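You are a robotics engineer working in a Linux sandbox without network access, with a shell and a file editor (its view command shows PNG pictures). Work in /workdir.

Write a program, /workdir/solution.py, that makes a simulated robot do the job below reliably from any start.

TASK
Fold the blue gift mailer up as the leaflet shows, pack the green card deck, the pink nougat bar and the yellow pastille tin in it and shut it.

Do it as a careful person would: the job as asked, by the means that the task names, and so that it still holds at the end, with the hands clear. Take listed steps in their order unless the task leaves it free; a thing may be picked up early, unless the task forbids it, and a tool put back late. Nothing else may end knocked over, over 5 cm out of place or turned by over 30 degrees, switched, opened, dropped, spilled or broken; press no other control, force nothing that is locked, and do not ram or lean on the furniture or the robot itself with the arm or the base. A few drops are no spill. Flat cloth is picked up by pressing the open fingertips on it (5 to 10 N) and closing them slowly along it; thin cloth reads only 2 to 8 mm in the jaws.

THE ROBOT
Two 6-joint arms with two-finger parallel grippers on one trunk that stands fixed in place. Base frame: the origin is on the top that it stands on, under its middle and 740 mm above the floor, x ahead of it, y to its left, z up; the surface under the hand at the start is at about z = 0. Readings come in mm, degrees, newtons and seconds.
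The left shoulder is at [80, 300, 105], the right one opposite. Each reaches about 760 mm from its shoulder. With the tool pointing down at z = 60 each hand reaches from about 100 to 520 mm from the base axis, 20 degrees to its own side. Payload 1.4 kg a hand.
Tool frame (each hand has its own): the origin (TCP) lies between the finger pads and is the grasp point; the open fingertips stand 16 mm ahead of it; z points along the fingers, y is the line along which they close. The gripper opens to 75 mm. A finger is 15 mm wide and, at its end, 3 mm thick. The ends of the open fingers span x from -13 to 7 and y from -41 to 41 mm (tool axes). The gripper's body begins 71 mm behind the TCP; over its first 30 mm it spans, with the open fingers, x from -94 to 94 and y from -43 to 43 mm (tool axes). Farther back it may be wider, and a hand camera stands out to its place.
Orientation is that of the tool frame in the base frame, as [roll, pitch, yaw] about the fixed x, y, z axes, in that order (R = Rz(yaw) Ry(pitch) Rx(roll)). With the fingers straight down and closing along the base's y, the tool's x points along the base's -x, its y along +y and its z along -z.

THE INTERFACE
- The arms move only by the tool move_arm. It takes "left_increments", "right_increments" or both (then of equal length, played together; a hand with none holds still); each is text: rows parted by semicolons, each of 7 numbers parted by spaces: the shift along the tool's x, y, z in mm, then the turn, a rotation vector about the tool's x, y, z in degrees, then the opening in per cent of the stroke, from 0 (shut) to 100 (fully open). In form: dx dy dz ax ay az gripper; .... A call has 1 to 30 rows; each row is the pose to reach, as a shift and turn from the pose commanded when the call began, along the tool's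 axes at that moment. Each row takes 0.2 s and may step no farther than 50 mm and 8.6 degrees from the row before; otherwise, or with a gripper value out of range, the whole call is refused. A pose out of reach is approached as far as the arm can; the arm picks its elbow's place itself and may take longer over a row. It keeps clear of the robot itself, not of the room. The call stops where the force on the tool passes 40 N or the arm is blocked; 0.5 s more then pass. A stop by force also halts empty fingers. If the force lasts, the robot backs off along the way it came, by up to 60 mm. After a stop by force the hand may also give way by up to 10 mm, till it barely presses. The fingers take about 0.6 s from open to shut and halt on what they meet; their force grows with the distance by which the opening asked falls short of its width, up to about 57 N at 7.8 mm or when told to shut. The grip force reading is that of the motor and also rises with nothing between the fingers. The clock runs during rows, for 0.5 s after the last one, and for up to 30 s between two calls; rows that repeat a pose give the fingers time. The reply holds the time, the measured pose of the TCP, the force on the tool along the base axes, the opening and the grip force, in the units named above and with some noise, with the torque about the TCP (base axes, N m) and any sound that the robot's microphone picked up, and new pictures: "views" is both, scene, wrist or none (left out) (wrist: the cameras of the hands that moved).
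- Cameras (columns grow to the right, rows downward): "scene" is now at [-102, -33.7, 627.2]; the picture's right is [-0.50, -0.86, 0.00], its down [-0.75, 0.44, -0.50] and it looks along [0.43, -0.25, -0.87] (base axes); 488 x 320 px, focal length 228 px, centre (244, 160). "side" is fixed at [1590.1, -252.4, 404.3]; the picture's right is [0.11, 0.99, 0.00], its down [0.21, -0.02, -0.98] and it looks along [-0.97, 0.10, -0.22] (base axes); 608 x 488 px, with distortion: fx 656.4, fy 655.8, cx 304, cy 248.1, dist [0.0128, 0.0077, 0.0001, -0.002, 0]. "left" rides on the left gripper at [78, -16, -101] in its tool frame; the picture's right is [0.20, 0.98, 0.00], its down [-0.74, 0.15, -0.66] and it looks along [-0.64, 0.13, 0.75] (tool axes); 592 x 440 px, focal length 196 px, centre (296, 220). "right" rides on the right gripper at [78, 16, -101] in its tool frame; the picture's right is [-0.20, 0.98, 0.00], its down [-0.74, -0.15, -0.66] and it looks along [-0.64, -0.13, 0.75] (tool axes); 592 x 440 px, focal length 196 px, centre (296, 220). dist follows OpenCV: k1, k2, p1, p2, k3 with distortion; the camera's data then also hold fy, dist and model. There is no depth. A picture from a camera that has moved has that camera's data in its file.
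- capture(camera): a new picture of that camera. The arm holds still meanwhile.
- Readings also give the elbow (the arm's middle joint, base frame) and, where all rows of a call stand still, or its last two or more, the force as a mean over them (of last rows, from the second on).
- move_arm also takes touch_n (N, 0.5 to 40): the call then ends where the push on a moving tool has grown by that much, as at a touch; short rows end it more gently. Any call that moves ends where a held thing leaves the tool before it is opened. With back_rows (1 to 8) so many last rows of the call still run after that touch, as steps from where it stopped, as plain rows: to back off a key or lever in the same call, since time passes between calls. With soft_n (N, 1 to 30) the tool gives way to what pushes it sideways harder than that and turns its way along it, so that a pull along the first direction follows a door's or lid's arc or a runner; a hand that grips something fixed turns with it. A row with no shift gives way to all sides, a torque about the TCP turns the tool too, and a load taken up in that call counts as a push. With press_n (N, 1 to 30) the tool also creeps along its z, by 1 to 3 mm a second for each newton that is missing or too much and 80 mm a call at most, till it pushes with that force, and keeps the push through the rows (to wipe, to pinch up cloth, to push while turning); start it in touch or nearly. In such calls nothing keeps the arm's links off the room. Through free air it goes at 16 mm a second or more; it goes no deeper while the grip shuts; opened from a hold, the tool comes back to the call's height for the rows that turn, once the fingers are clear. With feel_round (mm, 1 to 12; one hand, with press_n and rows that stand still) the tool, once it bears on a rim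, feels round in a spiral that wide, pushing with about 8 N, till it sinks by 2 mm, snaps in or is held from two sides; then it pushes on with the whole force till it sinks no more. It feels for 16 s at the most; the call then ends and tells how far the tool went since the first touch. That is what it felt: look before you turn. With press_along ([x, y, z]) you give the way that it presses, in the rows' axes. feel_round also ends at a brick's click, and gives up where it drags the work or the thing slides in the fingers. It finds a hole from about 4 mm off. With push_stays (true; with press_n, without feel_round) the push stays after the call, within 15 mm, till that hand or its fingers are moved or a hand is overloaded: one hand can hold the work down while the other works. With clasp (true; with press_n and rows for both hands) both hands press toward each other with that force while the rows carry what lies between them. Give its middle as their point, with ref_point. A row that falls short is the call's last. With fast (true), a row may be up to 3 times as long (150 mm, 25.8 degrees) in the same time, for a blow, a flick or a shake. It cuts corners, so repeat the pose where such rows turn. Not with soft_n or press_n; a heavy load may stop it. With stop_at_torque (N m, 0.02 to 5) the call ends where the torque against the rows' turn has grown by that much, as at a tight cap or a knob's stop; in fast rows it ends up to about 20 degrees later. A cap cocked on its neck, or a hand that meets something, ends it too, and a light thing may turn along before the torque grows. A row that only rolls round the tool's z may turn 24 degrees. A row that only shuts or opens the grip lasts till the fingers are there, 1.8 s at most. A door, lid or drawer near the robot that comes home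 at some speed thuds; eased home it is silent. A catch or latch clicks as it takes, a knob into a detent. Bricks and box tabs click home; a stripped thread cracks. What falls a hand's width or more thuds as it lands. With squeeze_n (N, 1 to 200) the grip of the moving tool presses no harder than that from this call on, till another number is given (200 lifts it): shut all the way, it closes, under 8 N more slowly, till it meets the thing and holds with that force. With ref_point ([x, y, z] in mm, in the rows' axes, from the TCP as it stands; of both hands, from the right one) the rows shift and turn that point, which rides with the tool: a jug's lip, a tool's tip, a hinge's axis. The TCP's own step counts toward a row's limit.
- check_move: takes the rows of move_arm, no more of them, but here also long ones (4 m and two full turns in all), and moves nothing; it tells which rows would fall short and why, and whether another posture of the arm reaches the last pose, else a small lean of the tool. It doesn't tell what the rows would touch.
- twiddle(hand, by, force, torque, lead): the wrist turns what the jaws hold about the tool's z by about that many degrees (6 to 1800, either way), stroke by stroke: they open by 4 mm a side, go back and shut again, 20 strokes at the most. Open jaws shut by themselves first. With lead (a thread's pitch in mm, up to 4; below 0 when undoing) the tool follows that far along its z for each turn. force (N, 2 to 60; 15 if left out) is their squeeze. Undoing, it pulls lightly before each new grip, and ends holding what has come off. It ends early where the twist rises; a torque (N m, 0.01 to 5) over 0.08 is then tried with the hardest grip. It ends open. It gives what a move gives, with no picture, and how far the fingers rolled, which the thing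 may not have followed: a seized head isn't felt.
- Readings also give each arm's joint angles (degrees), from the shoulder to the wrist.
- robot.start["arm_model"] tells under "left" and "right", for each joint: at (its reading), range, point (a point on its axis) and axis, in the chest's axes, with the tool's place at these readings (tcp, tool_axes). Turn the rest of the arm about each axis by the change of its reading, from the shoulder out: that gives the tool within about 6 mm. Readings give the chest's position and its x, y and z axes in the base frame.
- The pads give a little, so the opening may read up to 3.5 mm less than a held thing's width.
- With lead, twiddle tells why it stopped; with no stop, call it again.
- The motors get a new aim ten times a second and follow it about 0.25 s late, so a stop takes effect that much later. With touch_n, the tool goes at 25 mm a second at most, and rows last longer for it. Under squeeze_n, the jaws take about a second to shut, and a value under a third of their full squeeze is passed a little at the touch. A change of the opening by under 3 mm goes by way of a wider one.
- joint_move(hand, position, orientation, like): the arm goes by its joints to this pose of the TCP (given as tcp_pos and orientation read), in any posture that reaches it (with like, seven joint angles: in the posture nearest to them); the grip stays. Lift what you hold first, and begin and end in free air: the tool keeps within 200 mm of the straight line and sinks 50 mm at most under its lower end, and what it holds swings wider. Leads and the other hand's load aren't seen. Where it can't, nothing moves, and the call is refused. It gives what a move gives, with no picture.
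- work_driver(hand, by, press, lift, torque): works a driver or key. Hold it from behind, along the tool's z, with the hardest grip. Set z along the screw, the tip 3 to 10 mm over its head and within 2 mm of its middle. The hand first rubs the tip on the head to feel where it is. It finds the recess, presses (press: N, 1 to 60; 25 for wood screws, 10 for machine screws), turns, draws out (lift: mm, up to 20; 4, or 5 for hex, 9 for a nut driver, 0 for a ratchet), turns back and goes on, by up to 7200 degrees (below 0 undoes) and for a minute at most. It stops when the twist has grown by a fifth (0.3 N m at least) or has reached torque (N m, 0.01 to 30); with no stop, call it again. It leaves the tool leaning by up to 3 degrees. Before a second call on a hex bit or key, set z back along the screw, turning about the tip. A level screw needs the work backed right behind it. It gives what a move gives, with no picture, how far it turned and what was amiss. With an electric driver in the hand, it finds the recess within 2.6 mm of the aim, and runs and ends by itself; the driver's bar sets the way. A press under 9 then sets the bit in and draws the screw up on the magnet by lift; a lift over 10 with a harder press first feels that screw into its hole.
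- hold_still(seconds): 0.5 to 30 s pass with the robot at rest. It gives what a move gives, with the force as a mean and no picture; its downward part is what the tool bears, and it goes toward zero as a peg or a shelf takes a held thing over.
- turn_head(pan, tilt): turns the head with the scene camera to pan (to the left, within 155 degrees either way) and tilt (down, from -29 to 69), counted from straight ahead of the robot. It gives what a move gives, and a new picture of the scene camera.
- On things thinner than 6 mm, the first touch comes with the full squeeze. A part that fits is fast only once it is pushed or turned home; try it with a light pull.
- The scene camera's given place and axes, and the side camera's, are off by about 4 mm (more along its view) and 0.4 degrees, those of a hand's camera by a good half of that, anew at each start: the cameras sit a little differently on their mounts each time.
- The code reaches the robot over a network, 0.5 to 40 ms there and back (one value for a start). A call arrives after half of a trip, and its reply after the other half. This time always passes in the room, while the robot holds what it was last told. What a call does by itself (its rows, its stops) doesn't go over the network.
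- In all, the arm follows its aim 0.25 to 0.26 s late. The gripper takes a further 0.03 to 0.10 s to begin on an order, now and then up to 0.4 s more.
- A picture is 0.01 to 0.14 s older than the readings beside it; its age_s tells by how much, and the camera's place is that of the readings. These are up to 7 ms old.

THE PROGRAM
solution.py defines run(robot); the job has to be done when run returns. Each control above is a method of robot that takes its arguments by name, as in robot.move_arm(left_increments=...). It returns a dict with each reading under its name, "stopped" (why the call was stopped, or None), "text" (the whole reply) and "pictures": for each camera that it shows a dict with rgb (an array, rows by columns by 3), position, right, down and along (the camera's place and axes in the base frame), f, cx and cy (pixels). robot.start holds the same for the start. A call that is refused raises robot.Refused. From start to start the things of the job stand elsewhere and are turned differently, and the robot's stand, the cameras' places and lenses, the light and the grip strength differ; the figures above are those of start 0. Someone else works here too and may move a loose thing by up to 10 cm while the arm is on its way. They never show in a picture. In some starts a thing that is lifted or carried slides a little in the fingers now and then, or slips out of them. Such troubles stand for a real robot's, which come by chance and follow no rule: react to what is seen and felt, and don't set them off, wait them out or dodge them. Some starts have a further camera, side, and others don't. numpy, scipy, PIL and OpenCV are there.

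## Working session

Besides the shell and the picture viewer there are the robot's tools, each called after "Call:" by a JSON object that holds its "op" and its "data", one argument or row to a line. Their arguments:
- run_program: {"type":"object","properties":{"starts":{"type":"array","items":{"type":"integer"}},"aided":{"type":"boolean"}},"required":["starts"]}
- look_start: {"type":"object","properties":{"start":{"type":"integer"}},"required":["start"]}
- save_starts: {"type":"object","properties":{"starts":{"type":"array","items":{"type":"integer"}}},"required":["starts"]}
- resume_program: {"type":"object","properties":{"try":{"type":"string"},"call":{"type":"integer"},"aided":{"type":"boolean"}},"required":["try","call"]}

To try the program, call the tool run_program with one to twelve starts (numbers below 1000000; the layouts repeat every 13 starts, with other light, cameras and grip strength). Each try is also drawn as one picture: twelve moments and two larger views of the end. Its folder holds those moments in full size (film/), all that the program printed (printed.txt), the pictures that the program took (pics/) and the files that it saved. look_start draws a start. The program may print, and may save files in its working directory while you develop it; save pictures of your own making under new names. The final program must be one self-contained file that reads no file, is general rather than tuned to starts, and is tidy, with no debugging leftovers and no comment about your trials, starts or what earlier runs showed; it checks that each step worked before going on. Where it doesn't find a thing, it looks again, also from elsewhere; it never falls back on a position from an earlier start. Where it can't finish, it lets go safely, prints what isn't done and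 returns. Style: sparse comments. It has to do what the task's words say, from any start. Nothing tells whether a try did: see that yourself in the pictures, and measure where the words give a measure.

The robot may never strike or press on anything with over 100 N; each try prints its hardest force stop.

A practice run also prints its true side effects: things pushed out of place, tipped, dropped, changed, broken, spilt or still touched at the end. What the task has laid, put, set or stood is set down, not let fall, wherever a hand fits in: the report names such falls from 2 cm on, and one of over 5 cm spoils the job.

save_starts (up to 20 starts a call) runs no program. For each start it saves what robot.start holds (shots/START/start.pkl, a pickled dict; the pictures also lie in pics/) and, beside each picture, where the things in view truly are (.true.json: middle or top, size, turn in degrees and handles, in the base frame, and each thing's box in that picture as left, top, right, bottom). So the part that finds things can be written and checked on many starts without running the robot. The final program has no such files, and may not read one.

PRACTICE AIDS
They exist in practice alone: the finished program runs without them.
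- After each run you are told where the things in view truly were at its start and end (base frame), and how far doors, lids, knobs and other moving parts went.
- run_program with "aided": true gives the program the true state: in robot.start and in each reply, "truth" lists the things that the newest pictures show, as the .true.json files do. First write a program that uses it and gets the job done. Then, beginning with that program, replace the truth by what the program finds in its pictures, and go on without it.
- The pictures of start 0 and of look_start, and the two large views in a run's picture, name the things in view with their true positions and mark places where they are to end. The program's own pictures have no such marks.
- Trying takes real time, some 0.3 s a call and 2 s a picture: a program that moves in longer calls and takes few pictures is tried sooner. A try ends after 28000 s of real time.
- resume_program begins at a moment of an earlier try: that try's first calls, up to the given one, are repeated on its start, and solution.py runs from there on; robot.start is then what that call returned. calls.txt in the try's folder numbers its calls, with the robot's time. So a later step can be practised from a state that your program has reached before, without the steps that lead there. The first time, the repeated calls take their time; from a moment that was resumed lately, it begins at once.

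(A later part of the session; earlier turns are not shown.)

View /workdir/tmp/a.png

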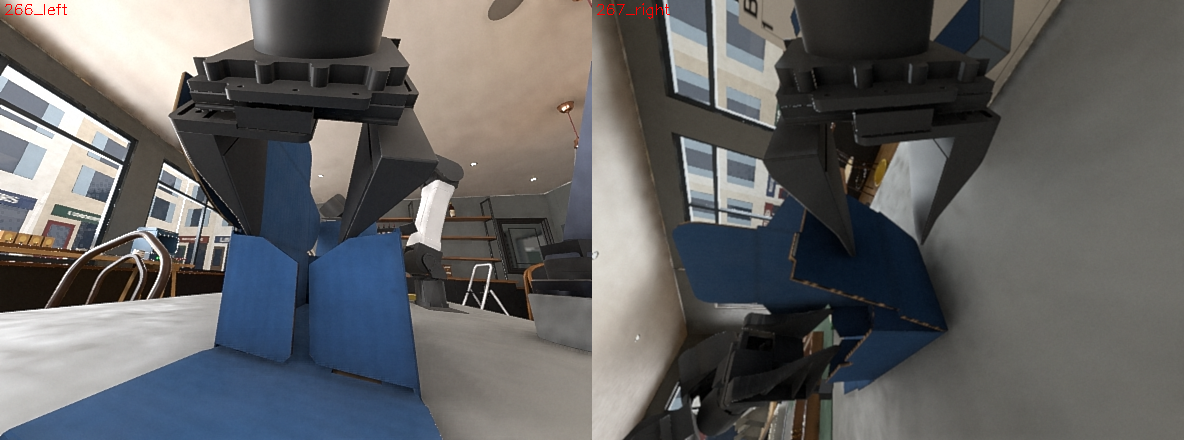

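```bash
cd /workdir && cat src/f_sides.py && cat src/h_run.py && cat mk rs
```

```text
# ---------------------------------------------------------------- ears and side walls

EAR_PLACE = (228, 45, -96)
SIDE_PLACE = (236, 28, -82)
# A right hand's azimuth, lean and spin at the start, in the middle and at the end of folding each ear.
EAR_ATTITUDES = {"back": ((180, 66, 250), (139, 53, 255), (119, 49, 256)),
                 "front": ((150, 34, 240), (145, 28, 226), (140, 22, 211))}
EAR_BENDS = {"back": 171, "front": 165}
SPREAD = 58
TIPPING = 56
# The right hand astride a rolled wall, so deep that its palm bears on the wall's top.
ASTRIDE = tool((90, 15, 15), 180, 0, -90) @ turn(-35 * Y)
TIPPING_GRIPS = [tool((30, -54, 51), 180, lean, 180) for lean in (0, 10)]


def own(hand, angles):
    """The angles of the mailer as the right hand would meet them in this hand's place."""
    return {name.replace(hand, "@").replace(OTHER[hand], "left").replace("@", "right"): angle
            for name, angle in angles.items()}


def sided(side, place):
    return np.array(place if side == "right" else (place[0], -place[1], -180 - place[2]))


def place_near(rig, usual, ease, enough=15):
    """A free pose of the mailer that weighs ease of work against the distance from the usual x, y and yaw."""
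    places = [box for reach in np.array([(25, 35, 10), (45, 80, 20), (80, 170, 35)])
              for box in free_places(rig, rig.belief.angles, PANELS["base"][3], 250, usual - reach, usual + reach)]
    scored = []
    for box in sorted(places, key=lambda box: way_length(box, planar(*usual))):
        cost = way_length(box, planar(*usual)) / 20
        if any(score >= enough - cost for score, _ in scored):
            break
        scored.append((min(enough, ease(box)) - cost, box))
    return rig.best(scored, lambda pair: pair[0], enough)[1][1]


def work_place(rig, hand, usual, poses, later_ease=lambda box: np.inf):
    """A pose of the mailer near the usual one at which a hand reaches its poses while the other holds it."""
    def ease(box):
        least, grip = grip_ease(rig, holder, [box], belief.angles["front"], SIDE_GRIPS)
        held = belief.aim(holder, on_wall(holder, box, belief.angles["front"], grip))[0]
        return min(least, later_ease(box), rig.ease(hand, poses(box), rig.room(hand, 0, rig.fixtures, held, -30)))

    belief, holder = rig.belief, OTHER[hand]
    return place_near(rig, sided(hand, usual), ease)


def on_ear(hand, wall, angles, angle):
    """The hand's pose in the mailer's frame that holds an ear at this angle."""
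    attitude = tool((0, 0, 0), *[np.interp(angle, (0, 80, 168), values) for values in zip(*EAR_ATTITUDES[wall])])
    ear, spot = f"right {wall} ear", (126, 86 if wall == "back" else -88)
    return mirrored(hand, against([ear], {**own(hand, angles), ear: angle}, spot, attitude))


def fold_ear(rig, hand, wall):
    belief, ear = rig.belief, f"{hand} {wall} ear"

    def pose(angle):
        return belief.box @ on_ear(hand, wall, belief.angles, angle)

    start = belief.angles[ear] - 18
    rig.travel(hand, pose(start) @ shift(z=-25), 0)
    check(rig, hand, moved=1)
    with contextlib.suppress(Trouble):
        rig.go(hand, *[Step(pose(angle), speed=80) for angle in np.linspace(start, EAR_BENDS[wall], 9)], Step(wait=3))
    rig.go(hand, *[Step(pose(angle)) for angle in (140, 115, 90, 62)], Step(pose(62) @ shift(z=-25)))
    for crease in (wall, f"{hand} wing"):
        belief.expect(crease, belief.angles[crease], 5)
    if gauge(rig, ear, (0, 110), hand, "scene") < 62:
        raise Trouble(f"the {ear} does not stay in")


def fold_ears(rig, hand):
    holder, angles = OTHER[hand], rig.belief.angles
    poses = [on_ear(hand, wall, angles, angle) @ shift(z=-back) for wall, most in EAR_BENDS.items()
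             for angle, back in ((-18, 25), (-18, 0), (15, 0), (62, 25), (most, 0))]
    rig.travel(hand, REST)
    bring(rig, holder, work_place(rig, hand, EAR_PLACE, lambda box: box @ poses), grips=SIDE_GRIPS)
    for wall in EAR_ATTITUDES:
        fold_ear(rig, hand, wall)
    let_go(rig, holder)


def at_side(hand, box, x, z, lean, opening):
    """The step that brings a hand's inner fingertip to this place beside the mailer."""
    azimuth = 180 + np.interp(x, (110, 190), (0, 9 - SIGN[hand] * heading(box[:, 1])))
    pose = tool((x, -17, z), azimuth, lean, -90) @ turn(np.interp(x, (70, 170), (-21, -5)) * Y)
    return Step(box @ mirrored(hand, pose @ shift(y=-opening / 2)), opening, 70)


def lifting(angle, out=0):
    """The right hand bearing the side wall's three panels at this angle; it opens as they come up."""
    x, _, z = apply(turn(-angle * Y, 93 * X), (216 + out, 0, -2))
    return x, z, np.interp(angle, (20, 80), (56, 65)), np.interp(angle, (50, 80), (0, 72))


def rolling(angle):
    """The right hand turning the inner wall over the top by this angle while it backs the outer wall."""
    radius = np.interp(angle, (25, 110), (52, 57))
    x, z = 88 - radius * sin(angle) + 3 * cos(angle), 77 + radius * cos(angle) + 3 * sin(angle)
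    across = 94 - x, max(z - 58, np.interp(angle, (110, 150), (10, 0)))
    return x, z, heading(across), norm(across)


def side_steps(hand, box, course):
    return [at_side(hand, box, *place) for place in course]


def over_ears(back, tilt, ear=91):
    """The open right hand with a finger across the top of each ear; a tilt lifts the front finger off."""
    spot = apply(fold({"back": back, "right back ear": ear})["right back ear"], (111, 124.5, PIVOT))
    return turn(-tilt * X, spot) @ tool(spot, 180, 66, 180) @ turn(16 * X) @ shift(-5, SPREAD / 2 + 1.5, 11)


def hold_upright(rig, hand):
    rig.go(hand, holding(rig, hand)(rig.belief.box, 92))
    rig.belief.expect("front", 90, 2)


def bear_evenly(rig, hand):
    """Presses and rolls the bracing hand until its front finger bears as much as the other."""
    axis = rig.belief.box[:3, 0]
    for _ in range(12):
        if rig.force(hand)[2] < 6:
            rig.go(hand, Step(rig.pushing(hand, rig.goal(hand), -3 * Z)))
        elif rig.reply[hand + "_wrist_torque"] @ axis > 0.02:
            rig.go(hand, Step(shift(z=-0.4) @ turn(axis, rig.pose(hand)[:3, 3]) @ rig.goal(hand)))
        else:
            return


def brace_walls(rig, hand):
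    """Holds the front and back walls upright by two ears. Else the other ears do not fit into the side wall."""
    belief, other = rig.belief, OTHER[hand]

    def pose(*state):
        return belief.box @ mirrored(hand, over_ears(*state))

    def pressed(force, *state):
        return Step(rig.pushing(hand, pose(*state), -force * Z - belief.box[:3, 1]), speed=50)

    hold_upright(rig, other)
    rig.travel(hand, shift(z=25) @ pose(max(85, belief.angles["back"] + 15), 7), SPREAD)
    check(rig, hand, other, moved=1)
    states = np.linspace((belief.angles["back"], 7, belief.angles[f"{hand} back ear"]), (93, 7, 98), 5)
    rig.go(hand, Step(shift(z=8) @ pose(*states[0])), Step(pose(*states[0])), *[pressed(7, *state) for state in states])
    rig.go(hand, pressed(13, 93, 6, 98))
    bear_evenly(rig, hand)
    let_go(rig, other)
    check(rig, hand, other, "scene", moved=2, spans={"front": (66, 94), "back": (50, 94)})
    if min(belief.angles["front"], belief.angles["back"]) < 81:
        raise Trouble("the front and back walls do not stand upright")


def tipped(side, angle):
    return turn(SIGN[side] * angle * Y, SIGN[side] * 93 * X)


def tip_over(rig, hand):
    """Tips the mailer onto a flat side wall, which then stands high enough for a finger to get under it."""
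    belief, tilts = rig.belief, [tipped(hand, angle) for angle in np.linspace(0, TIPPING, 7)]
    shape = rim_points(belief.angles)
    sweep = np.vstack([apply(tilt, shape[shape[:, 2] > 20]) for tilt in tilts[2::2]])

    def ease(box):
        return min(fixture_gap(rig, apply(box, sweep)),
                   grip_ease(rig, hand, box @ tilts[::2], belief.angles["front"], TIPPING_GRIPS)[0])

    rig.travel(OTHER[hand], REST)
    place = place_near(rig, sided(hand, SIDE_PLACE), ease, 25)
    hold = bring(rig, hand, place, place @ tilts[::2], TIPPING_GRIPS)
    steps = [hold(belief.box @ tilt) for tilt in tilts]
    rig.go(hand, *steps, Step(wait=3), *steps[::-1])
    let_go(rig, hand)
    if gauge(rig, f"{hand} outer", (0, 60), hand, "scene") < 10:
        raise Trouble(f"the {hand} wall did not come up")


def rolled(belief, side):
    return belief.angles[f"{side} outer"] > 80


def side_place(rig, hand):
    def bracing_ease(box):
        return min(grip_ease(rig, hand, [box], rig.belief.angles["front"], SIDE_GRIPS)[0],
                   rig.ease(OTHER[hand], [box @ mirrored(OTHER[hand], over_ears(92, 0))]))

    course = lifting(18, 45), lifting(18), lifting(50), *map(rolling, (25, 110, 180))
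    return work_place(rig, hand, SIDE_PLACE, lambda box: [at_side(hand, box, *c).goal for c in course],
                      lambda box: np.inf if rolled(rig.belief, OTHER[hand]) else bracing_ease(box))


def raise_side(rig, hand):
    other = OTHER[hand]
    tip_over(rig, hand)
    if rolled(rig.belief, other):
        rig.travel(hand, REST)
        bring(rig, other, side_place(rig, hand), grips=SIDE_GRIPS)
        hold_upright(rig, other)
    else:
        bring(rig, hand, side_place(rig, hand), grips=SIDE_GRIPS)
        brace_walls(rig, other)


def seat_tabs(rig, hand, clicks, steady):
    """Pinches a rolled wall shut and presses it down until its tabs click into their slots."""
    def go(*steps):
        with contextlib.suppress(Trouble):
            if rig.clicks == clicks:
                rig.go(hand, *steps, squeeze_n=20)

    def pinch():
        steady()
        go(Step(opening=0, wait=1))
        width = rig.width(hand)
        go(Step(opening=width + 5, wait=0.2))
        return width

    any(pinch() < 10.5 for _ in range(5))
    pose = rig.belief.box @ shift((inv(rig.belief.box) @ rig.pose(hand))[0, 3] - 90 * SIGN[hand]) @ mirrored(hand, ASTRIDE)
    for push in (10, 16, 22):
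        go(Step(shift(z=8) @ pose, speed=60))
        idle = rig.force(hand)[2]
        for depth in range(0, 19, 2):
            go(Step(rig.pushing(hand, pose, -2.5 * depth * Z), speed=30))
            if rig.force(hand)[2] - idle > push:
                break
        pinch()
        pinch()
    return rig.clicks > clicks


def roll_side(rig, hand):
    belief, box, other, clicks = rig.belief, rig.belief.box, OTHER[hand], rig.clicks
    bracing, under = rig.width(other) > 20, max(4, belief.angles[f"{hand} outer"] - 9)

    def steady():
        if bracing:
            bear_evenly(rig, other)

    rig.travel(hand, at_side(hand, box, *lifting(under, 45)).goal, 0)
    for course in ([*map(lifting, np.linspace(under, 90, 8)), rolling(30)], map(rolling, (45, 60, 75, 90)),
                   map(rolling, range(105, 181, 15))):
        steady()
        rig.go(hand, *side_steps(hand, box, course), squeeze_n=20)
    seated = seat_tabs(rig, hand, clicks, steady)
    rig.go(hand, Step(opening=30, wait=0.6), Step(rig.pose(hand) @ shift(z=-85)))
    if bracing:
        lifted = shift(z=12) @ rig.pose(other)
        rig.go(other, Step(lifted, speed=40), Step(lifted @ shift(-30, 0, -40)))
    else:
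        let_go(rig, other)
    for crease in ("outer", "top", "inner"):
        belief.expect(f"{hand} {crease}", *((90, 2) if seated else (53, 8)))
    for wall in EAR_BENDS:
        belief.expect(wall, 75 if bracing and not seated else 85, 3)
    check(rig, "scene", *HANDS, moved=3)
    if not seated:
        raise Trouble(f"the {hand} wall did not click in")


# ---------------------------------------------------------------- the job

STAGES = [("find the mailer", survey),
          ("fold the front wall up", raise_front),
          ("lift the lid", lift_lid),
          ("fold the back wall up", bend_back),
          ("fold the left ears in", lambda rig: fold_ears(rig, "left")),
          ("fold the right ears in", lambda rig: fold_ears(rig, "right")),
          ("raise the right wall", lambda rig: raise_side(rig, "right")),
          ("roll the right wall", lambda rig: roll_side(rig, "right")),
          ("raise the left wall", lambda rig: raise_side(rig, "left")),
          ("roll the left wall", lambda rig: roll_side(rig, "left"))]


def run(robot):
    rig = Rig(robot)
    for index, (_, stage) in enumerate(STAGES):
        try:
            stage(rig)
        except (Trouble, robot.Refused) as trouble:
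            print(f"Stopped because {trouble}. Not done: " + "; ".join(name for name, _ in STAGES[index:]))
            return
#!/usr/bin/env python
"""mk [final | first last [rundir]] [at=call] [x=extra.py] [moves=1]"""
import sys,glob,pickle
a=[x for x in sys.argv[1:] if '=' not in x]; kw=dict(x.split('=') for x in sys.argv[1:] if '=' in x)
s=''.join(open(f).read() for f in sorted(glob.glob('/workdir/src/*.py')))
if a!=['final']:
    s+=(open(kw['x']).read() if 'x' in kw else '')+open('/workdir/dev/trace.py').read()+f"DEV.update(first={a[0]},last={a[1]},moves={kw.get('moves',0)})\n"
    if a[2:]:
        d=f'/workdir/runs/{a[2]}'
        if 'at' in kw:
            n=int(kw['at']); st=max((x for x in(pickle.load(open(f,'rb')) for f in glob.glob(d+'/state*.pkl')) if x['n']<=n),key=lambda x:x['n'])
            for r in pickle.load(open(d+'/log.pkl','rb')):
                if r['n']>n: break
                st['belief']['mean']=r['mean']; st.update(n=r['n'],asked=r['asked'],openings=r.get('openings') or {h:r[h+'_opening'] for h in('left','right')},**r.get('more',{}))
                if r['cov'] is not None: st['belief']['cov']=r['cov'].astype(float)
        else: st=pickle.load(open(f'{d}/state{a[0]}.pkl','rb'))
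        s+=f"DEV['state']={pickle.dumps(st)!r}\n"; print('resume at call',st['n'])
open('/workdir/solution.py','w').write(s)
#!/usr/bin/env python
"""replica run: rs seed [first [last]] [k=v sim options] ; film via ./film"""
import sys,os,glob,pickle
os.environ['OMP_NUM_THREADS']=os.environ['OPENBLAS_NUM_THREADS']='1'
sys.path.insert(0,'/workdir/dev'); import sim
sim.cv2.setNumThreads(1)
a=[x for x in sys.argv[1:] if '=' not in x]; kw={k:eval(v) for k,v in(x.split('=') for x in sys.argv[1:] if '=' in x)}
seed=int(a[0]); first=int(a[1]) if a[1:] else 0; last=int(a[2]) if a[2:] else 99; d=f'/workdir/tmp/s{seed}'; os.makedirs(d,exist_ok=True)
G={}
for f in sorted(glob.glob('/workdir/src/*.py'))+([kw.pop('x')] if 'x' in kw else [])+['/workdir/dev/trace.py']: exec(compile(open(f).read(),f,'exec'),G)
G['DEV'].update(dir=d,first=first,last=last,moves=kw.pop('moves',0))
if first:
    s=sim.Sim.__new__(sim.Sim); s.__dict__=pickle.load(open(f'{d}/sim{first}.pkl','rb')); s.__dict__.update(kw); s.start=s.reply(); G['DEV']['state']=open(f'{d}/state{first}.pkl','rb').read()
else:
    for f in glob.glob(d+'/*'): os.remove(f)
    s=sim.Sim(seed,**kw)
s.film=[s.d.time,.2]; s.frames=[]; G['run'](s); pickle.dump(s.__dict__,open(d+'/end.pkl','wb'))
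```

```bash
cd /workdir && cat src/c_rig.py && wc src/*.py
```

```text
# ---------------------------------------------------------------- moving

# A goal is a pose, reached on a straight line, or six joint angles, or None to stay.
Step = namedtuple("Step", "goal opening speed wait", defaults=(None, None, 100, 0))
ROW = 0.2
STIFFNESS = 1000 * np.array([300, 400, 440, 17, 14, 12])
REST = np.array([-25.0, -20, 112, 72, 90, 0])


def tool(tip, azimuth, lean=0.0, spin=0.0):
    """A hand whose fingers lean from straight down towards the azimuth. With no spin its camera is on top."""
    return shift(*tip) @ turn(azimuth * Z) @ turn(-lean * Y) @ turn(180 * X) @ turn(spin * Z)


def mirrored(hand, pose):
    """The left hand's counterpart of a right hand's pose in the mailer's frame."""
    return pose if hand == "right" else np.diag([-1, 1, 1, 1]) @ pose @ np.diag([1, -1, 1, 1])


FINGER_BALLS = np.array([[0, 1, -4, 4], [-4, 2, -16, 8], [-3, 3, -31, 8], [-20, 3, -31, 8], [-5, 6, -49, 11],
                         [-22, 6, -49, 11], [-39, 6, -51, 11], [-7, 10, -69, 14], [-32, 10, -69, 14],
                         [-57, 10, -70, 14], [-81, 10, -79, 14]], float)
PALM_BALLS = np.array([[x, y, -95, 20] for x in (-79, -56, -32, -9) for y in (-26, 0, 26)]
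                      + [[-45, 0, z, 35] for z in (-130, -158, -186)] + [[20, 0, -132, 15], [45, 0, -132, 15]], float)


def arm_balls(hand, q, tip, opening):
    """Spheres that fill a hand and its arm; those of the fingers come first."""
    finger = FINGER_BALLS + [0, opening / 2, 0, 0]
    balls = np.vstack([finger, finger * [1, -1, 1, 1], PALM_BALLS, [83, 16 * SIGN[hand], -127, 28]])
    chain = links(hand, q)
    arm = [apply(chain[3], [(0, 0, -WRIST), (20, 0, -35), (48, 0, 0)]),
           apply(chain[1], [(-60, 0, z) for z in range(0, 250, 50)]),
           apply(chain[0], [(0, 0, z) for z in range(0, 270, 53)])]
    return np.vstack([np.c_[apply(tip, balls[:, :3]), balls[:, 3]], np.c_[np.vstack(arm), np.full(14, 38)]])


def slab(pose, corners):
    low, high = corners.min(0), corners.max(0)
    return pose @ shift(*(low + high) / 2), (high - low) / 2


def strips(name):
    """Slabs that together cover a panel; a wing's slanted edge takes several."""
    edge = SAMPLES[OWNERS == list(PANELS).index(name)]
    bounds = np.linspace(edge[:, 0].min(), edge[:, 0].max(), 6 if "wing" in name else 2)
    return [slab(np.eye(4), edge[(edge[:, 0] > a - 2) & (edge[:, 0] < b + 2)]) for a, b in zip(bounds, bounds[1:])]


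STRIPS = [(name, *strip) for name in PANELS for strip in strips(name)]
FEET = np.array([[0, 0, 0], *[shoulder(hand) * [1, 1, 0] for hand in HANDS]])
BODY = [slab(shift(30) @ turn(-19.5 * Y), cuboid((-15, 15), (-15, 15), (0, 640))),
        slab(np.eye(4), cuboid((-42, 42), (-42, 42), (0, 50))),
        *[slab(shift(*foot), cuboid((-42, 42), (-42, 42), (0, 140))) for foot in FEET[1:]]]


class Rig:
    """The robot with what it believes about itself and the things round it."""

    def __init__(self, robot):
        self.robot, self.reply, self.belief = robot, dict(robot.start), Belief()
        self.asked = {hand: self.joints(hand) for hand in HANDS}
        self.openings = {hand: self.width(hand) for hand in HANDS}
        self.adrift = set(HANDS)
        self.fixtures = list(BODY)
        self.items, self.loads, self.packed = {}, {}, []
        self.table, self.work_areas = None, []
        self.clicks = 0
        self.random = np.random.default_rng(0)

    def joints(self, hand):
        return np.delete(self.reply[hand + "_joint angles"], 2)

    def width(self, hand):
        return self.reply[hand + "_opening"]

    def force(self, hand):
        return np.array(self.reply[hand + "_contact_force"])

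    def pose(self, hand):
        return self.belief.hand(hand, self.joints(hand))

    def goal(self, hand):
        return self.belief.hand(hand, self.asked[hand])

    def call(self, control, **arguments):
        """Uses one of the robot's controls and returns the views that come with the reply."""
        reply = getattr(self.robot, control)(**arguments)
        self.reply = {**{key: self.reply[key] for key in self.robot.start}, **reply}
        self.clicks += "click" in reply["text"]
        state = [{hand: read(hand) for hand in HANDS} for read in (self.joints, self.width)]
        return [self.belief.mount(View(name, picture, *state))
                for name, picture in (reply.get("pictures") or {}).items() if name in PART]

    def look(self, *cameras):
        return [view for camera in cameras for view in self.call("capture", camera=camera)]

    def rows(self, plans):
        """Joint angles and openings, row by row; the hands take their n-th steps together."""
        rows = {hand: [(self.asked[hand], self.openings[hand])] for hand in plans}
        for steps in itertools.zip_longest(*plans.values(), fillvalue=Step()):
            courses, count = [], 1
            for hand, step in zip(plans, steps):
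                course = self.course(hand, rows[hand][-1][0], step.goal)
                marks = [links(hand, course(share))[4] for share in np.linspace(0, 1, 7)]
                for a, b in zip(marks, marks[1:]):
                    way = max(norm((b - a)[:3, 3]), min(5.8, step.speed / 20) * norm(turn_of(inv(a) @ b)))
                    count = max(count, int(np.ceil(6 * way / (step.speed * ROW))))
                courses.append(course)
            for hand, step, course in zip(plans, steps, courses):
                opening = rows[hand][-1][1]
                change = 0 if step.opening is None else step.opening - opening
                levels = max(1, abs(change) // 3.2)
                rows[hand] += [(course(i / count), opening + change * np.ceil(levels * i / count) / levels)
                               for i in range(1, count + 1)]
                rows[hand] += rows[hand][-1:] * round(max(s.wait for s in steps) / ROW)
        return rows

    def reach(self, hand, goal):
        q, margin = (goal, 1) if goal.ndim == 1 else self.belief.aim(hand, goal)
        if margin < 0:
            raise Trouble(f"the {hand} hand cannot reach its place")
        return q

    def course(self, hand, q, goal):
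        if goal is None or goal.ndim == 1:
            return lambda share: q if goal is None else q + share * (goal - q)
        start = self.belief.hand(hand, q)
        return lambda share: self.reach(hand, blend(start, goal, share))

    def increments(self, hand, rows):
        back, lines = inv(links(hand, self.asked[hand])[4] @ TIP_TO_TCP), []
        for q, opening in rows:
            change = back @ links(hand, q)[4] @ TIP_TO_TCP
            row = *change[:3, 3], *turn_of(change), np.clip(100 * opening / STROKE, 0, 100)
            lines.append(" ".join(f"{value:.3f}" for value in row))
        return "; ".join(lines)

    def move(self, plans, **options):
        """Plays lists of steps by hand. A row that falls short in clear space is asked again with a slight lean."""
        rows, spare = self.rows(plans), 5
        while (count := min(31, *map(len, rows.values())) - 1) > 0:
            texts = {hand + "_increments": self.increments(hand, rows[hand][1:count + 1]) for hand in plans}
            for hand in plans:
                self.asked[hand], self.openings[hand] = rows[hand][count]
            self.call("move_arm", **texts, **options)
            short = {key.split()[0]: int(re.search(r"\d+", text)[0])
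                     for key, text in self.reply.items() if "out of reach" in key}
            for hand in plans:
                rows[hand] = rows[hand][min([count, *short.values()]):]
                self.asked[hand], self.openings[hand] = rows[hand][0]
            for hand in HANDS if self.reply["stopped"] else short:
                self.asked[hand] = self.joints(hand) - self.give(
                    hand, self.joints(hand), self.force(hand), self.reply[hand + "_wrist_torque"], TIP_TO_TCP)
                self.adrift.add(hand)
            spare -= len(short)
            if self.reply["stopped"] or spare < 0 or any(
                    self.room(hand, self.width(hand), [], floor=-99)(rows[hand][0][0]) < 5 for hand in short):
                raise Trouble(f"a move ended early: {self.reply['stopped'] or 'out of reach'}")
            for hand in plans if short else ():
                q, opening = rows[hand][0]
                leaning = q + self.random.normal(0, [0, 0, 0, 0.1, 0.1, 0.3])
                rows[hand][:1] = [(via, opening) for via in np.linspace(self.asked[hand], leaning, 3)]

    def go(self, hand, *steps, **options):
        self.move({hand: steps}, **options)

    def anchor(self, hand):
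        """Makes the robot's commanded pose known again after a stop."""
        if hand in self.adrift:
            tcp = links(hand, self.asked[hand])[4] @ TIP_TO_TCP
            angles = Rotation.from_matrix(tcp[:3, :3]).as_euler("xyz", degrees=True)
            with contextlib.suppress(self.robot.Refused):
                self.call("joint_move", hand=hand, position=tcp[:3, 3].tolist(), orientation=angles.tolist())
                self.adrift.remove(hand)

    def obstacles(self, panels=None, skip=()):
        panels = self.belief.panels() if panels is None else panels
        return (self.fixtures + [(panels[name] @ pose, half) for name, pose, half in STRIPS if name not in skip]
                + [slab(pose, item_corners(name)) for name, pose in self.items.items() if name not in skip])

    def room(self, hand, opening, obstacles=None, other_q=None, floor=0.0, berth=1.0):
        """A function that tells how clear of everything an arm is at given joint angles."""
        other = OTHER[hand]
        other_q = self.asked[other] if other_q is None else other_q
        theirs = arm_balls(other, other_q, self.belief.hand(other, other_q), self.openings[other])
        guard = guard_balls(other, other_q)
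        slabs = [(shift(z=floor - 500), [2000, 2000, 500])] + (self.obstacles() if obstacles is None else obstacles)
        backs, halves = inv([pose for pose, _ in slabs]), np.array([half for _, half in slabs])

        def clearance(q):
            tip = self.belief.hand(hand, q)
            balls = arm_balls(hand, q, tip, opening)[:-6]
            if hand in self.loads:
                load = cuboid((-0.4, 0, 0.4), (-0.35, 0.35), (0,)) * ITEMS[self.loads[hand]]
                balls = np.vstack([balls, np.c_[apply(tip, load), np.full(len(load), 16)]])
            local = balls[:, :3] @ backs[:, :3, :3].transpose(0, 2, 1) + backs[:, None, :3, 3]
            things = norm(np.maximum(abs(local) - halves[:, None], 0), axis=2) - balls[:, 3]
            wrist = apply(links(hand, q)[3], [(-55, 0, 10)])
            return min(things.min(), balls_gap(balls, theirs) / berth, 2 * body_gap(hand, q) + 4,
                       balls_gap(guard_balls(hand, q), guard) + 2, fixture_gap(self, wrist) - 48)
        return clearance

    def route(self, hand, end, clearance):
        """Joint angles to pass through on a clear way to the end."""
        start = self.asked[hand]
        needs = [(q, clearance(q) - 3) for q in (start, end)]

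        def free(q):
            ways = [(need, abs(q - near).max()) for near, need in needs]
            return clearance(q) > min(14, *(max(need + way / 4, min(0, need + way)) for need, way in ways))

        def open_way(a, b):
            shares = np.linspace(0, 1, 3 + int((abs(b - a) * [2, 2, 2, 1.3, 1, 0.7]).max() / 4))[1:-1]
            return all(free(a + share * (b - a)) for share in self.random.permutation(shares))

        if open_way(start, end):
            return [end]
        trees = [[[start]], [[end]]]
        for attempt in range(1500):
            spread = min(1.5, 0.3 + attempt / 100) * np.array([20, 18, 18, 22, 22, 25])
            via = start + self.random.uniform() * (end - start) + self.random.normal([0, -0.7, 0, 0, 0, 0]) * spread
            via = np.clip(via, np.maximum(LOW + 4, [-70, -30, 40, -90, 0, -120]), HIGH - 4)
            if not free(via):
                continue
            joined = [next((way + [via] for way in sorted(tree, key=lambda w: norm(w[-1] - via) + 30 * len(w))[:3]
                            if open_way(way[-1], via)), None) for tree in trees]
            if all(joined):
                return joined[0][1:] + joined[1][-2::-1]
            for tree, way in zip(trees, joined):
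                tree += [way] if way else []
        raise Trouble(f"the {hand} hand finds no clear way")

    def travel(self, hand, goal, opening=None):
        """Goes through free air to a pose or to joint angles."""
        end, opening = self.reach(hand, goal), self.openings[hand] if opening is None else opening
        if abs(end - self.asked[hand]).max() < 0.01 and opening == self.openings[hand]:
            return
        way = self.route(hand, end, self.room(hand, self.width(hand) if hand in self.loads else opening, berth=3))
        self.go(hand, Step(opening=opening), *[Step(q, speed=220) for q in way])
        self.anchor(hand)

    def rest(self):
        for hand in sorted(HANDS, key=lambda hand: self.asked[hand][1]):
            self.travel(hand, REST)

    def ease(self, hand, poses, clearance=None):
        """The least of the joint margins and clearances at these poses."""
        least = np.inf
        for pose in poses:
            q, margin = self.belief.aim(hand, pose)
            least = min(least, 2 * margin, clearance(q) if clearance and margin > 0 else 2 * body_gap(hand, q) + 4)
            if least < -10:
                break
        return least

    def best(self, options, score, enough=10):
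        """The first option that scores enough, or else the one that scores most."""
        scored = []
        for option in options:
            scored.append((score(option), option))
            if scored[-1][0] >= enough:
                break
        if not scored:
            raise Trouble("there is no room to work")
        return max(scored, key=lambda pair: pair[0])

    @staticmethod
    def give(hand, q, force, torque=(0, 0, 0), point=np.eye(4)):
        """How far the soft joints give under a force and a torque at a point of the hand."""
        here, *nudged = [links(hand, q + d)[4] @ point for d in 0.01 * np.eye(7, 6, -1)]
        work = [np.degrees((pose - here)[:3, 3] @ force) + 1000 * turn_of(pose @ inv(here)) @ torque for pose in nudged]
        return np.degrees(work) / 0.01 / STIFFNESS

    def pushing(self, hand, pose, force):
        """The pose to ask of the soft arm so that it stays at a pose while it exerts a force."""
        q = self.belief.aim(hand, pose)[0]
        return self.belief.hand(hand, q + self.give(hand, q, force))

    def touch(self, hand, pose, level):
        """Lowers the fingertips from just above a pose onto a surface at a known level. Returns the pose on it."""
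        idle, tips = self.force(hand)[2], cuboid((-5, 5), np.array([-1, 1]) * (self.width(hand) / 2 + 1.5), (0,))
        pose = shift(z=level - apply(pose, tips)[:, 2].min()) @ pose
        for depth in range(0, 21, 3):
            self.go(hand, Step(self.pushing(hand, shift(z=-depth) @ pose, -8 * Z), speed=40))
            if self.force(hand)[2] - idle > 5 and (self.pose(hand) - self.goal(hand))[2, 3] > 2:
                break
        else:
            raise Trouble(f"the {hand} hand feels nothing under it")
        q, sunk = self.joints(hand), level - (1.8 if self.width(hand) > 5 else 0.5)
        self.belief.learn(hand, lambda e: apply(self.belief.hand(hand, q, e), tips)[:, 2].min() - sunk, 0.4)
        return pose

    def press(self, hand, pose, level, force):
        """Pushes straight down on a surface with about that force."""
        pose = self.touch(hand, pose, level)
        self.go(hand, Step(self.pushing(hand, pose, -force * Z), speed=40))
        if force > 15:
            self.go(hand, Step(self.pushing(hand, pose, self.force(hand) * [0.8, 0.8, 0] - force * Z), speed=40))
  223  1257  8586 src/a_geom.py
  426  2652 22148 src/b_see.py
  301  1967 15862 src/c_rig.py
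  314  1683 14402 src/d_start.py
  313  1988 15280 src/e_fold.py
  263  1401 11472 src/f_sides.py
   24   109   992 src/h_run.py
 1864 11057 88742 total
```

```bash
cd /workdir && cat dev/x_p.py; cat dev/trace.py; cat dev/ld.py; cat dev/rel.py dev/lg.py
```

```text
def exp(rig):
    hand='right'; box=rig.belief.box; under=max(4, rig.belief.angles[f"{hand} outer"] - 9)
    S=side_steps(hand, box,[*map(lifting, np.linspace(under, 90, 8)), rolling(30)])
    for s in (S[:6],S[6:7],S[7:]):
        rig.go(hand,*s,squeeze_n=20)
        rig.look('left','right')
STAGES[7]=('exp',exp)


# ================= development tracing (not part of the final program)
import pickle, time, traceback, os, functools
np.set_printoptions(precision=1, suppress=True, linewidth=220)
DEV = dict(out=None, truth={}, n=0, log=[], depth=0, ims=[], dir='.', first=0, last=99, state=None)
def say(*a): print(' ' * DEV['depth'] + ' '.join(map(str, a)), file=DEV['out'], flush=True)
def short(n): return ''.join(w[0] for w in n.split()) if ' ' in n else n[0].upper()
TRUE_NAMES = {'front wall': 'front', 'back wall': 'back', 'tuck flap': 'tuck', 'lid tuck': 'tuck'}
for _s in HANDS: TRUE_NAMES.update({f'{_s} outer wall': f'{_s} outer', f'{_s} wall top': f'{_s} top', f'{_s} inner wall': f'{_s} inner', f'front {_s} ear': f'{_s} front ear', f'back {_s} ear': f'{_s} back ear', f'{_s} lid wing': f'{_s} wing', f'lid {_s} wing': f'{_s} wing'})
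def true_line(rig):
    T, B = DEV['truth'], rig.belief; b = T.get('base'); o = []
    if b and 'centre' in b: o.append('box %s err %s z%.0f t%s' % (B.mean[PLACE], np.r_[B.mean[PLACE][:2] - b['centre'][:2], wrap(B.mean[PLACE][2] - b['yaw'])], b['centre'][2], b.get('tilt')))
    if (type(rig.robot).__name__ == 'Sim'): o[-1:] = ['box %s t%s' % (B.mean[PLACE], b['tilt'])] + ['%s%s' % (h[0], (inv(B.box) @ rig.pose(h) - inv(planar(*b['centre'][:2], b['yaw'])) @ rig.robot.body(h + 'tip'))[:3, 3]) for h in HANDS if rig.asked[h][0] > 0]
    for c in CREASES:
        t = T.get(c, {}).get('now', np.nan)
        if abs(t) > 2 or abs(B.angles[c]) > 2: o.append('%s %.0f/%.0f' % (short(c), B.angles[c], t))
    return ' '.join(o)
_call, _fit = Rig.call, Belief.fit
def call(self, control, **k):
    v = _call(self, control, **k); r = self.reply; DEV['n'] += 1; DEV['rig'] = self
    for t in r.get('truth') or []:
        n = t['name'].replace('blue gift mailer', '').strip() or 'base'; DEV['truth'][TRUE_NAMES.get(n, n)] = t
    odd = {a: b for a, b in r.items() if 'reach' in a or a == 'sound' or a == 'stopped' and b}
    if odd: say('!!', DEV['n'], *[a[:5] + ' ' + str(b).replace('the arm would ', '') for a, b in odd.items()])
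    if control == 'move_arm' and DEV.get('moves'):
        T = DEV['truth']; b = T.get('base', {}); old = DEV.setdefault('old', {}); ch = ['%s%.0f' % (short(c), T[c]['now']) for c in CREASES if 'now' in T.get(c, {}) and abs(T[c]['now'] - old.get(c, 0)) > 1.5 and not old.update({c: T[c]['now']})]
        say('m', DEV['n'], 't%.0f' % r['clock'], *['%s d%s F%s o%.1f' % (h[0], (self.pose(h) - self.goal(h))[:3, 3].round().astype(int), self.force(h).round().astype(int), self.width(h)) for h in HANDS if h + '_increments' in k or DEV['moves'] > 1], '|', *['%.0f' % x for x in (*b.get('centre', ()), b.get('yaw', 0), b.get('tilt') or 0)], *ch)
    if not (type(self.robot).__name__ == 'Sim'): DEV['log'].append(dict(r, n=DEV['n'], mean=self.belief.mean.copy(), cov=self.belief.cov.copy() if v else None, asked=dict(self.asked), openings=dict(self.openings), more=dict(items=dict(self.items), loads=dict(self.loads), packed=list(self.packed)), pictures={a.name: r['pictures'][a.name] for a in v}))
    return v
def fit(self, views):
    m = _fit(self, views); say('fit', DEV['n'], ''.join(v.name[0] for v in views), '%.2f' % m, true_line(DEV['rig']))
    for v in views:
        im = v.rgb[..., ::-1].astype(np.uint8).copy(); im[cv2.morphologyEx(v.hidden, cv2.MORPH_GRADIENT, np.ones((2, 2))) > 0] = (0, 255, 255); px, n, *_ = self.contour(v)
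        if len(px):
            for p, f in zip(px, self.edge_offsets(v, px, n, np.full(len(px), 2.5))[1]): cv2.circle(im, tuple(np.round(p).astype(int)), 1, (0, 255, 0) if f else (0, 0, 255), -1)
        cv2.imwrite('%s/ov_%03d_%s.jpg' % (DEV['dir'], DEV['n'], v.name[0]), im if v.name == 'scene' else im[::-1, ::-1])
    return m
Rig.call, Belief.fit = call, fit
def brief(a):
    if isinstance(a, np.ndarray) and a.shape == (4, 4): return str(np.r_[a[:3, 3], heading(a[:, 0])].round())
    if isinstance(a, list) and len(a) > 5 or getattr(a, 'ndim', 0) > 2: return '..'
    if isinstance(a, (list, tuple)): return '(' + ','.join(map(brief, a[:3])) + ')'
    return '%.1f' % a if isinstance(a, float) else '' if callable(a) else str(a)[:30]
def traced(f):
    @functools.wraps(f)
    def g(rig, *a, **k):
        say('>', f.__name__, *map(brief, a), 'call', DEV['n'], 't%.0f' % rig.reply['clock']); DEV['depth'] += 1
        try: r = f(rig, *a, **k)
        finally: DEV['depth'] -= 1
        if r is not None and not callable(r): say('<', f.__name__, brief(r))
        if (type(rig.robot).__name__ == 'Sim'):
            h = {k: round(v) for k, v in rig.robot.hits.items() if v > 1}; rig.robot.hits.clear()
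            if h: say('  hits', h)
        return r
    return g
for _n, _f in list(globals().items()):
    if type(_f).__name__ == 'function' and _f.__code__.co_varnames[:1] == ('rig',) and _n not in ('true_line', 'work_place', 'side_place', 'hold_upright', 'bear_evenly', 'place_near', 'check', 'holds', 'inside_table', 'fixture_gap', 'note_items', 'slide_way', 'clear_area', 'locate_blank', 'best_stroke', 'set_aside', 'let_go', 'pin_down', 'holding', 'free_places', 'take_front', 'behind_wing', 'behind_corner', 'flattest', 'swing_back') and 'ease' not in _n: globals()[_n] = traced(_f)
def run(robot):
    DEV['out'] = DEV['out'] or open(DEV['dir'] + '/out.txt', 'w'); rig = DEV['rig'] = Rig(robot)
    if DEV['state']:
        s = pickle.loads(DEV['state']); DEV['n'] = s.pop('n'); rig.belief.__dict__.update(s.pop('belief')); rig.__dict__.update(s)
    try:
        for i, (name, stage) in enumerate(STAGES):
            if not DEV['first'] <= i <= DEV['last']: continue
            t = time.process_time(); say('==', i, name); stage(rig)
            say('== done', i, 'call', DEV['n'], 't%.0f' % rig.reply['clock'], 'cpu%.0f' % (time.process_time() - t))
            s = {k: v for k, v in rig.__dict__.items() if k not in ('robot', 'reply')}; s.update(belief=rig.belief.__dict__, n=DEV['n']); pickle.dump(s, open(f"{DEV['dir']}/state{i + 1}.pkl", 'wb'))
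            if (type(robot).__name__ == 'Sim'): pickle.dump(robot.__dict__, open(f"{DEV['dir']}/sim{i + 1}.pkl", 'wb'))
        say('ALL DONE')
    except Exception as e: say('FAILED', [f'{f.name}:{f.lineno}' for f in traceback.extract_tb(e.__traceback__) if f.name != 'g'], repr(e)); print('failed')
    finally:
        say('end', 't%.1f' % rig.reply['clock'], {k: round(v) for k, v in vars(robot).get('hits', {}).items() if v > 1}, true_line(rig)); say('items', *[(t.get('centre'), t.get('yaw'), t.get('tilt')) for k, t in DEV['truth'].items() if k in ITEMS])
        if DEV['log']: pickle.dump(DEV['log'], open('log.pkl', 'wb'))
exec(open('/workdir/dev/ex.py').read())
import pickle,glob
def load(run,stage,at=None):
    d=glob.glob(f'/workdir/runs/{run}*')[-1] if not str(run).startswith('s') else f'/workdir/tmp/{run}'
    s=pickle.load(open(f'{d}/state{stage}.pkl','rb')); rig=Rig(Fake); s.pop('n'); rig.belief.__dict__.update(s.pop('belief')); rig.__dict__.update(s)
    if at:
        r=[r for r in pickle.load(open(d+'/log.pkl','rb')) if r['n']==at][0]; rig.reply=r; rig.belief.mean=r['mean']; rig.asked=r['asked']; rig.openings=r['openings']
    return rig
"""rel run n0 n1 hand panel : fingertip in a panel's true frame"""
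import sys
exec(open('/workdir/dev/ld.py').read()); np.set_printoptions(precision=1,suppress=True,linewidth=200)
exec(open('/workdir/dev/trace.py').read().split('def true_line')[0])
run,n0,n1,hand,panel=sys.argv[1:6]; d=glob.glob(f'/workdir/runs/{run}*')[-1]
rig=Rig(Fake); T={}
for f in glob.glob(d+'/state*.pkl')[:1]: rig.belief.__dict__.update(pickle.load(open(f,'rb'))['belief'])
off=np.zeros(3)
for r in pickle.load(open(d+'/log.pkl','rb')):
    for t in r.get('truth') or []:
        n=t['name'].replace('blue gift mailer','').strip() or 'base'; T[TRUE_NAMES.get(n,n)]=t
    rig.reply=r; rig.belief.mean=r['mean']; rig.asked=r['asked']; b=T['base']
    if r['cov'] is not None: off=r['mean'][PLACE]-[*b['centre'][:2],b['yaw']]
    if int(n0)<=r['n']<=int(n1):
        A={c:T[c]['now'] for c in CREASES if 'now' in T.get(c,{})}
        P=inv(fold(A,planar(*(off+[*b['centre'][:2],b['yaw']])))[panel])
        print(r['n'],'%.0f'%A.get(panel,0),'tip',(P@rig.pose(hand))[:3,3],'goal',(P@rig.goal(hand))[:3,3],'dq',rig.joints(hand)-rig.asked[hand],'F',P[:3,:3]@rig.force(hand))
        from scipy.spatial import ConvexHull
        PP=fold(A,planar(*(off+[*b['centre'][:2],b['yaw']]))); o=[]
        for h in HANDS:
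            sh=[apply(rig.pose(h),s) for s in hand_shapes(h,rig.width(h))]+arm_shapes(h,rig.joints(h))
            for i,s in enumerate(sh):
                E=ConvexHull(s).equations
                if s[:,2].min()<3 and i<12: o.append('%s%d-table %.0f'%(h[0],i,s[:,2].min()))
                for k,n in enumerate(PANELS):
                    e=SAMPLES[OWNERS==k]; e=np.vstack([e.mean(0)+(e-e.mean(0))*f for f in (1,.8,.6,.4,.2)]); g=(apply(PP[n],e)@E[:,:3].T+E[:,3]).max(1)-1.5
                    if g.min()<4: o.append('%s%d-%s %.0f %s'%(h[0],i,short(n),g.min(),e[g.argmin()][:2].round()))
        print('     ',*o)
"""lg run n0 n1 hand names..."""
import sys,pickle,glob
run,n0,n1,h,*names=sys.argv[1:]
for r in pickle.load(open(glob.glob(f'/workdir/runs/{run}*')[-1]+'/log.pkl','rb')):
    if int(n0)<=r['n']<=int(n1): print(r['n'],r[h+'_opening'],r[h+'_grip_force'],'Fz',r[h+'_contact_force'][2],'z',r[h+'_tcp_pos'][2],r.get('sound') or '',*[(''.join(w[0] for w in t['name'].split()[3:]),t.get('now')) for n in names for t in r.get('truth') or [] if n in t['name']])
```

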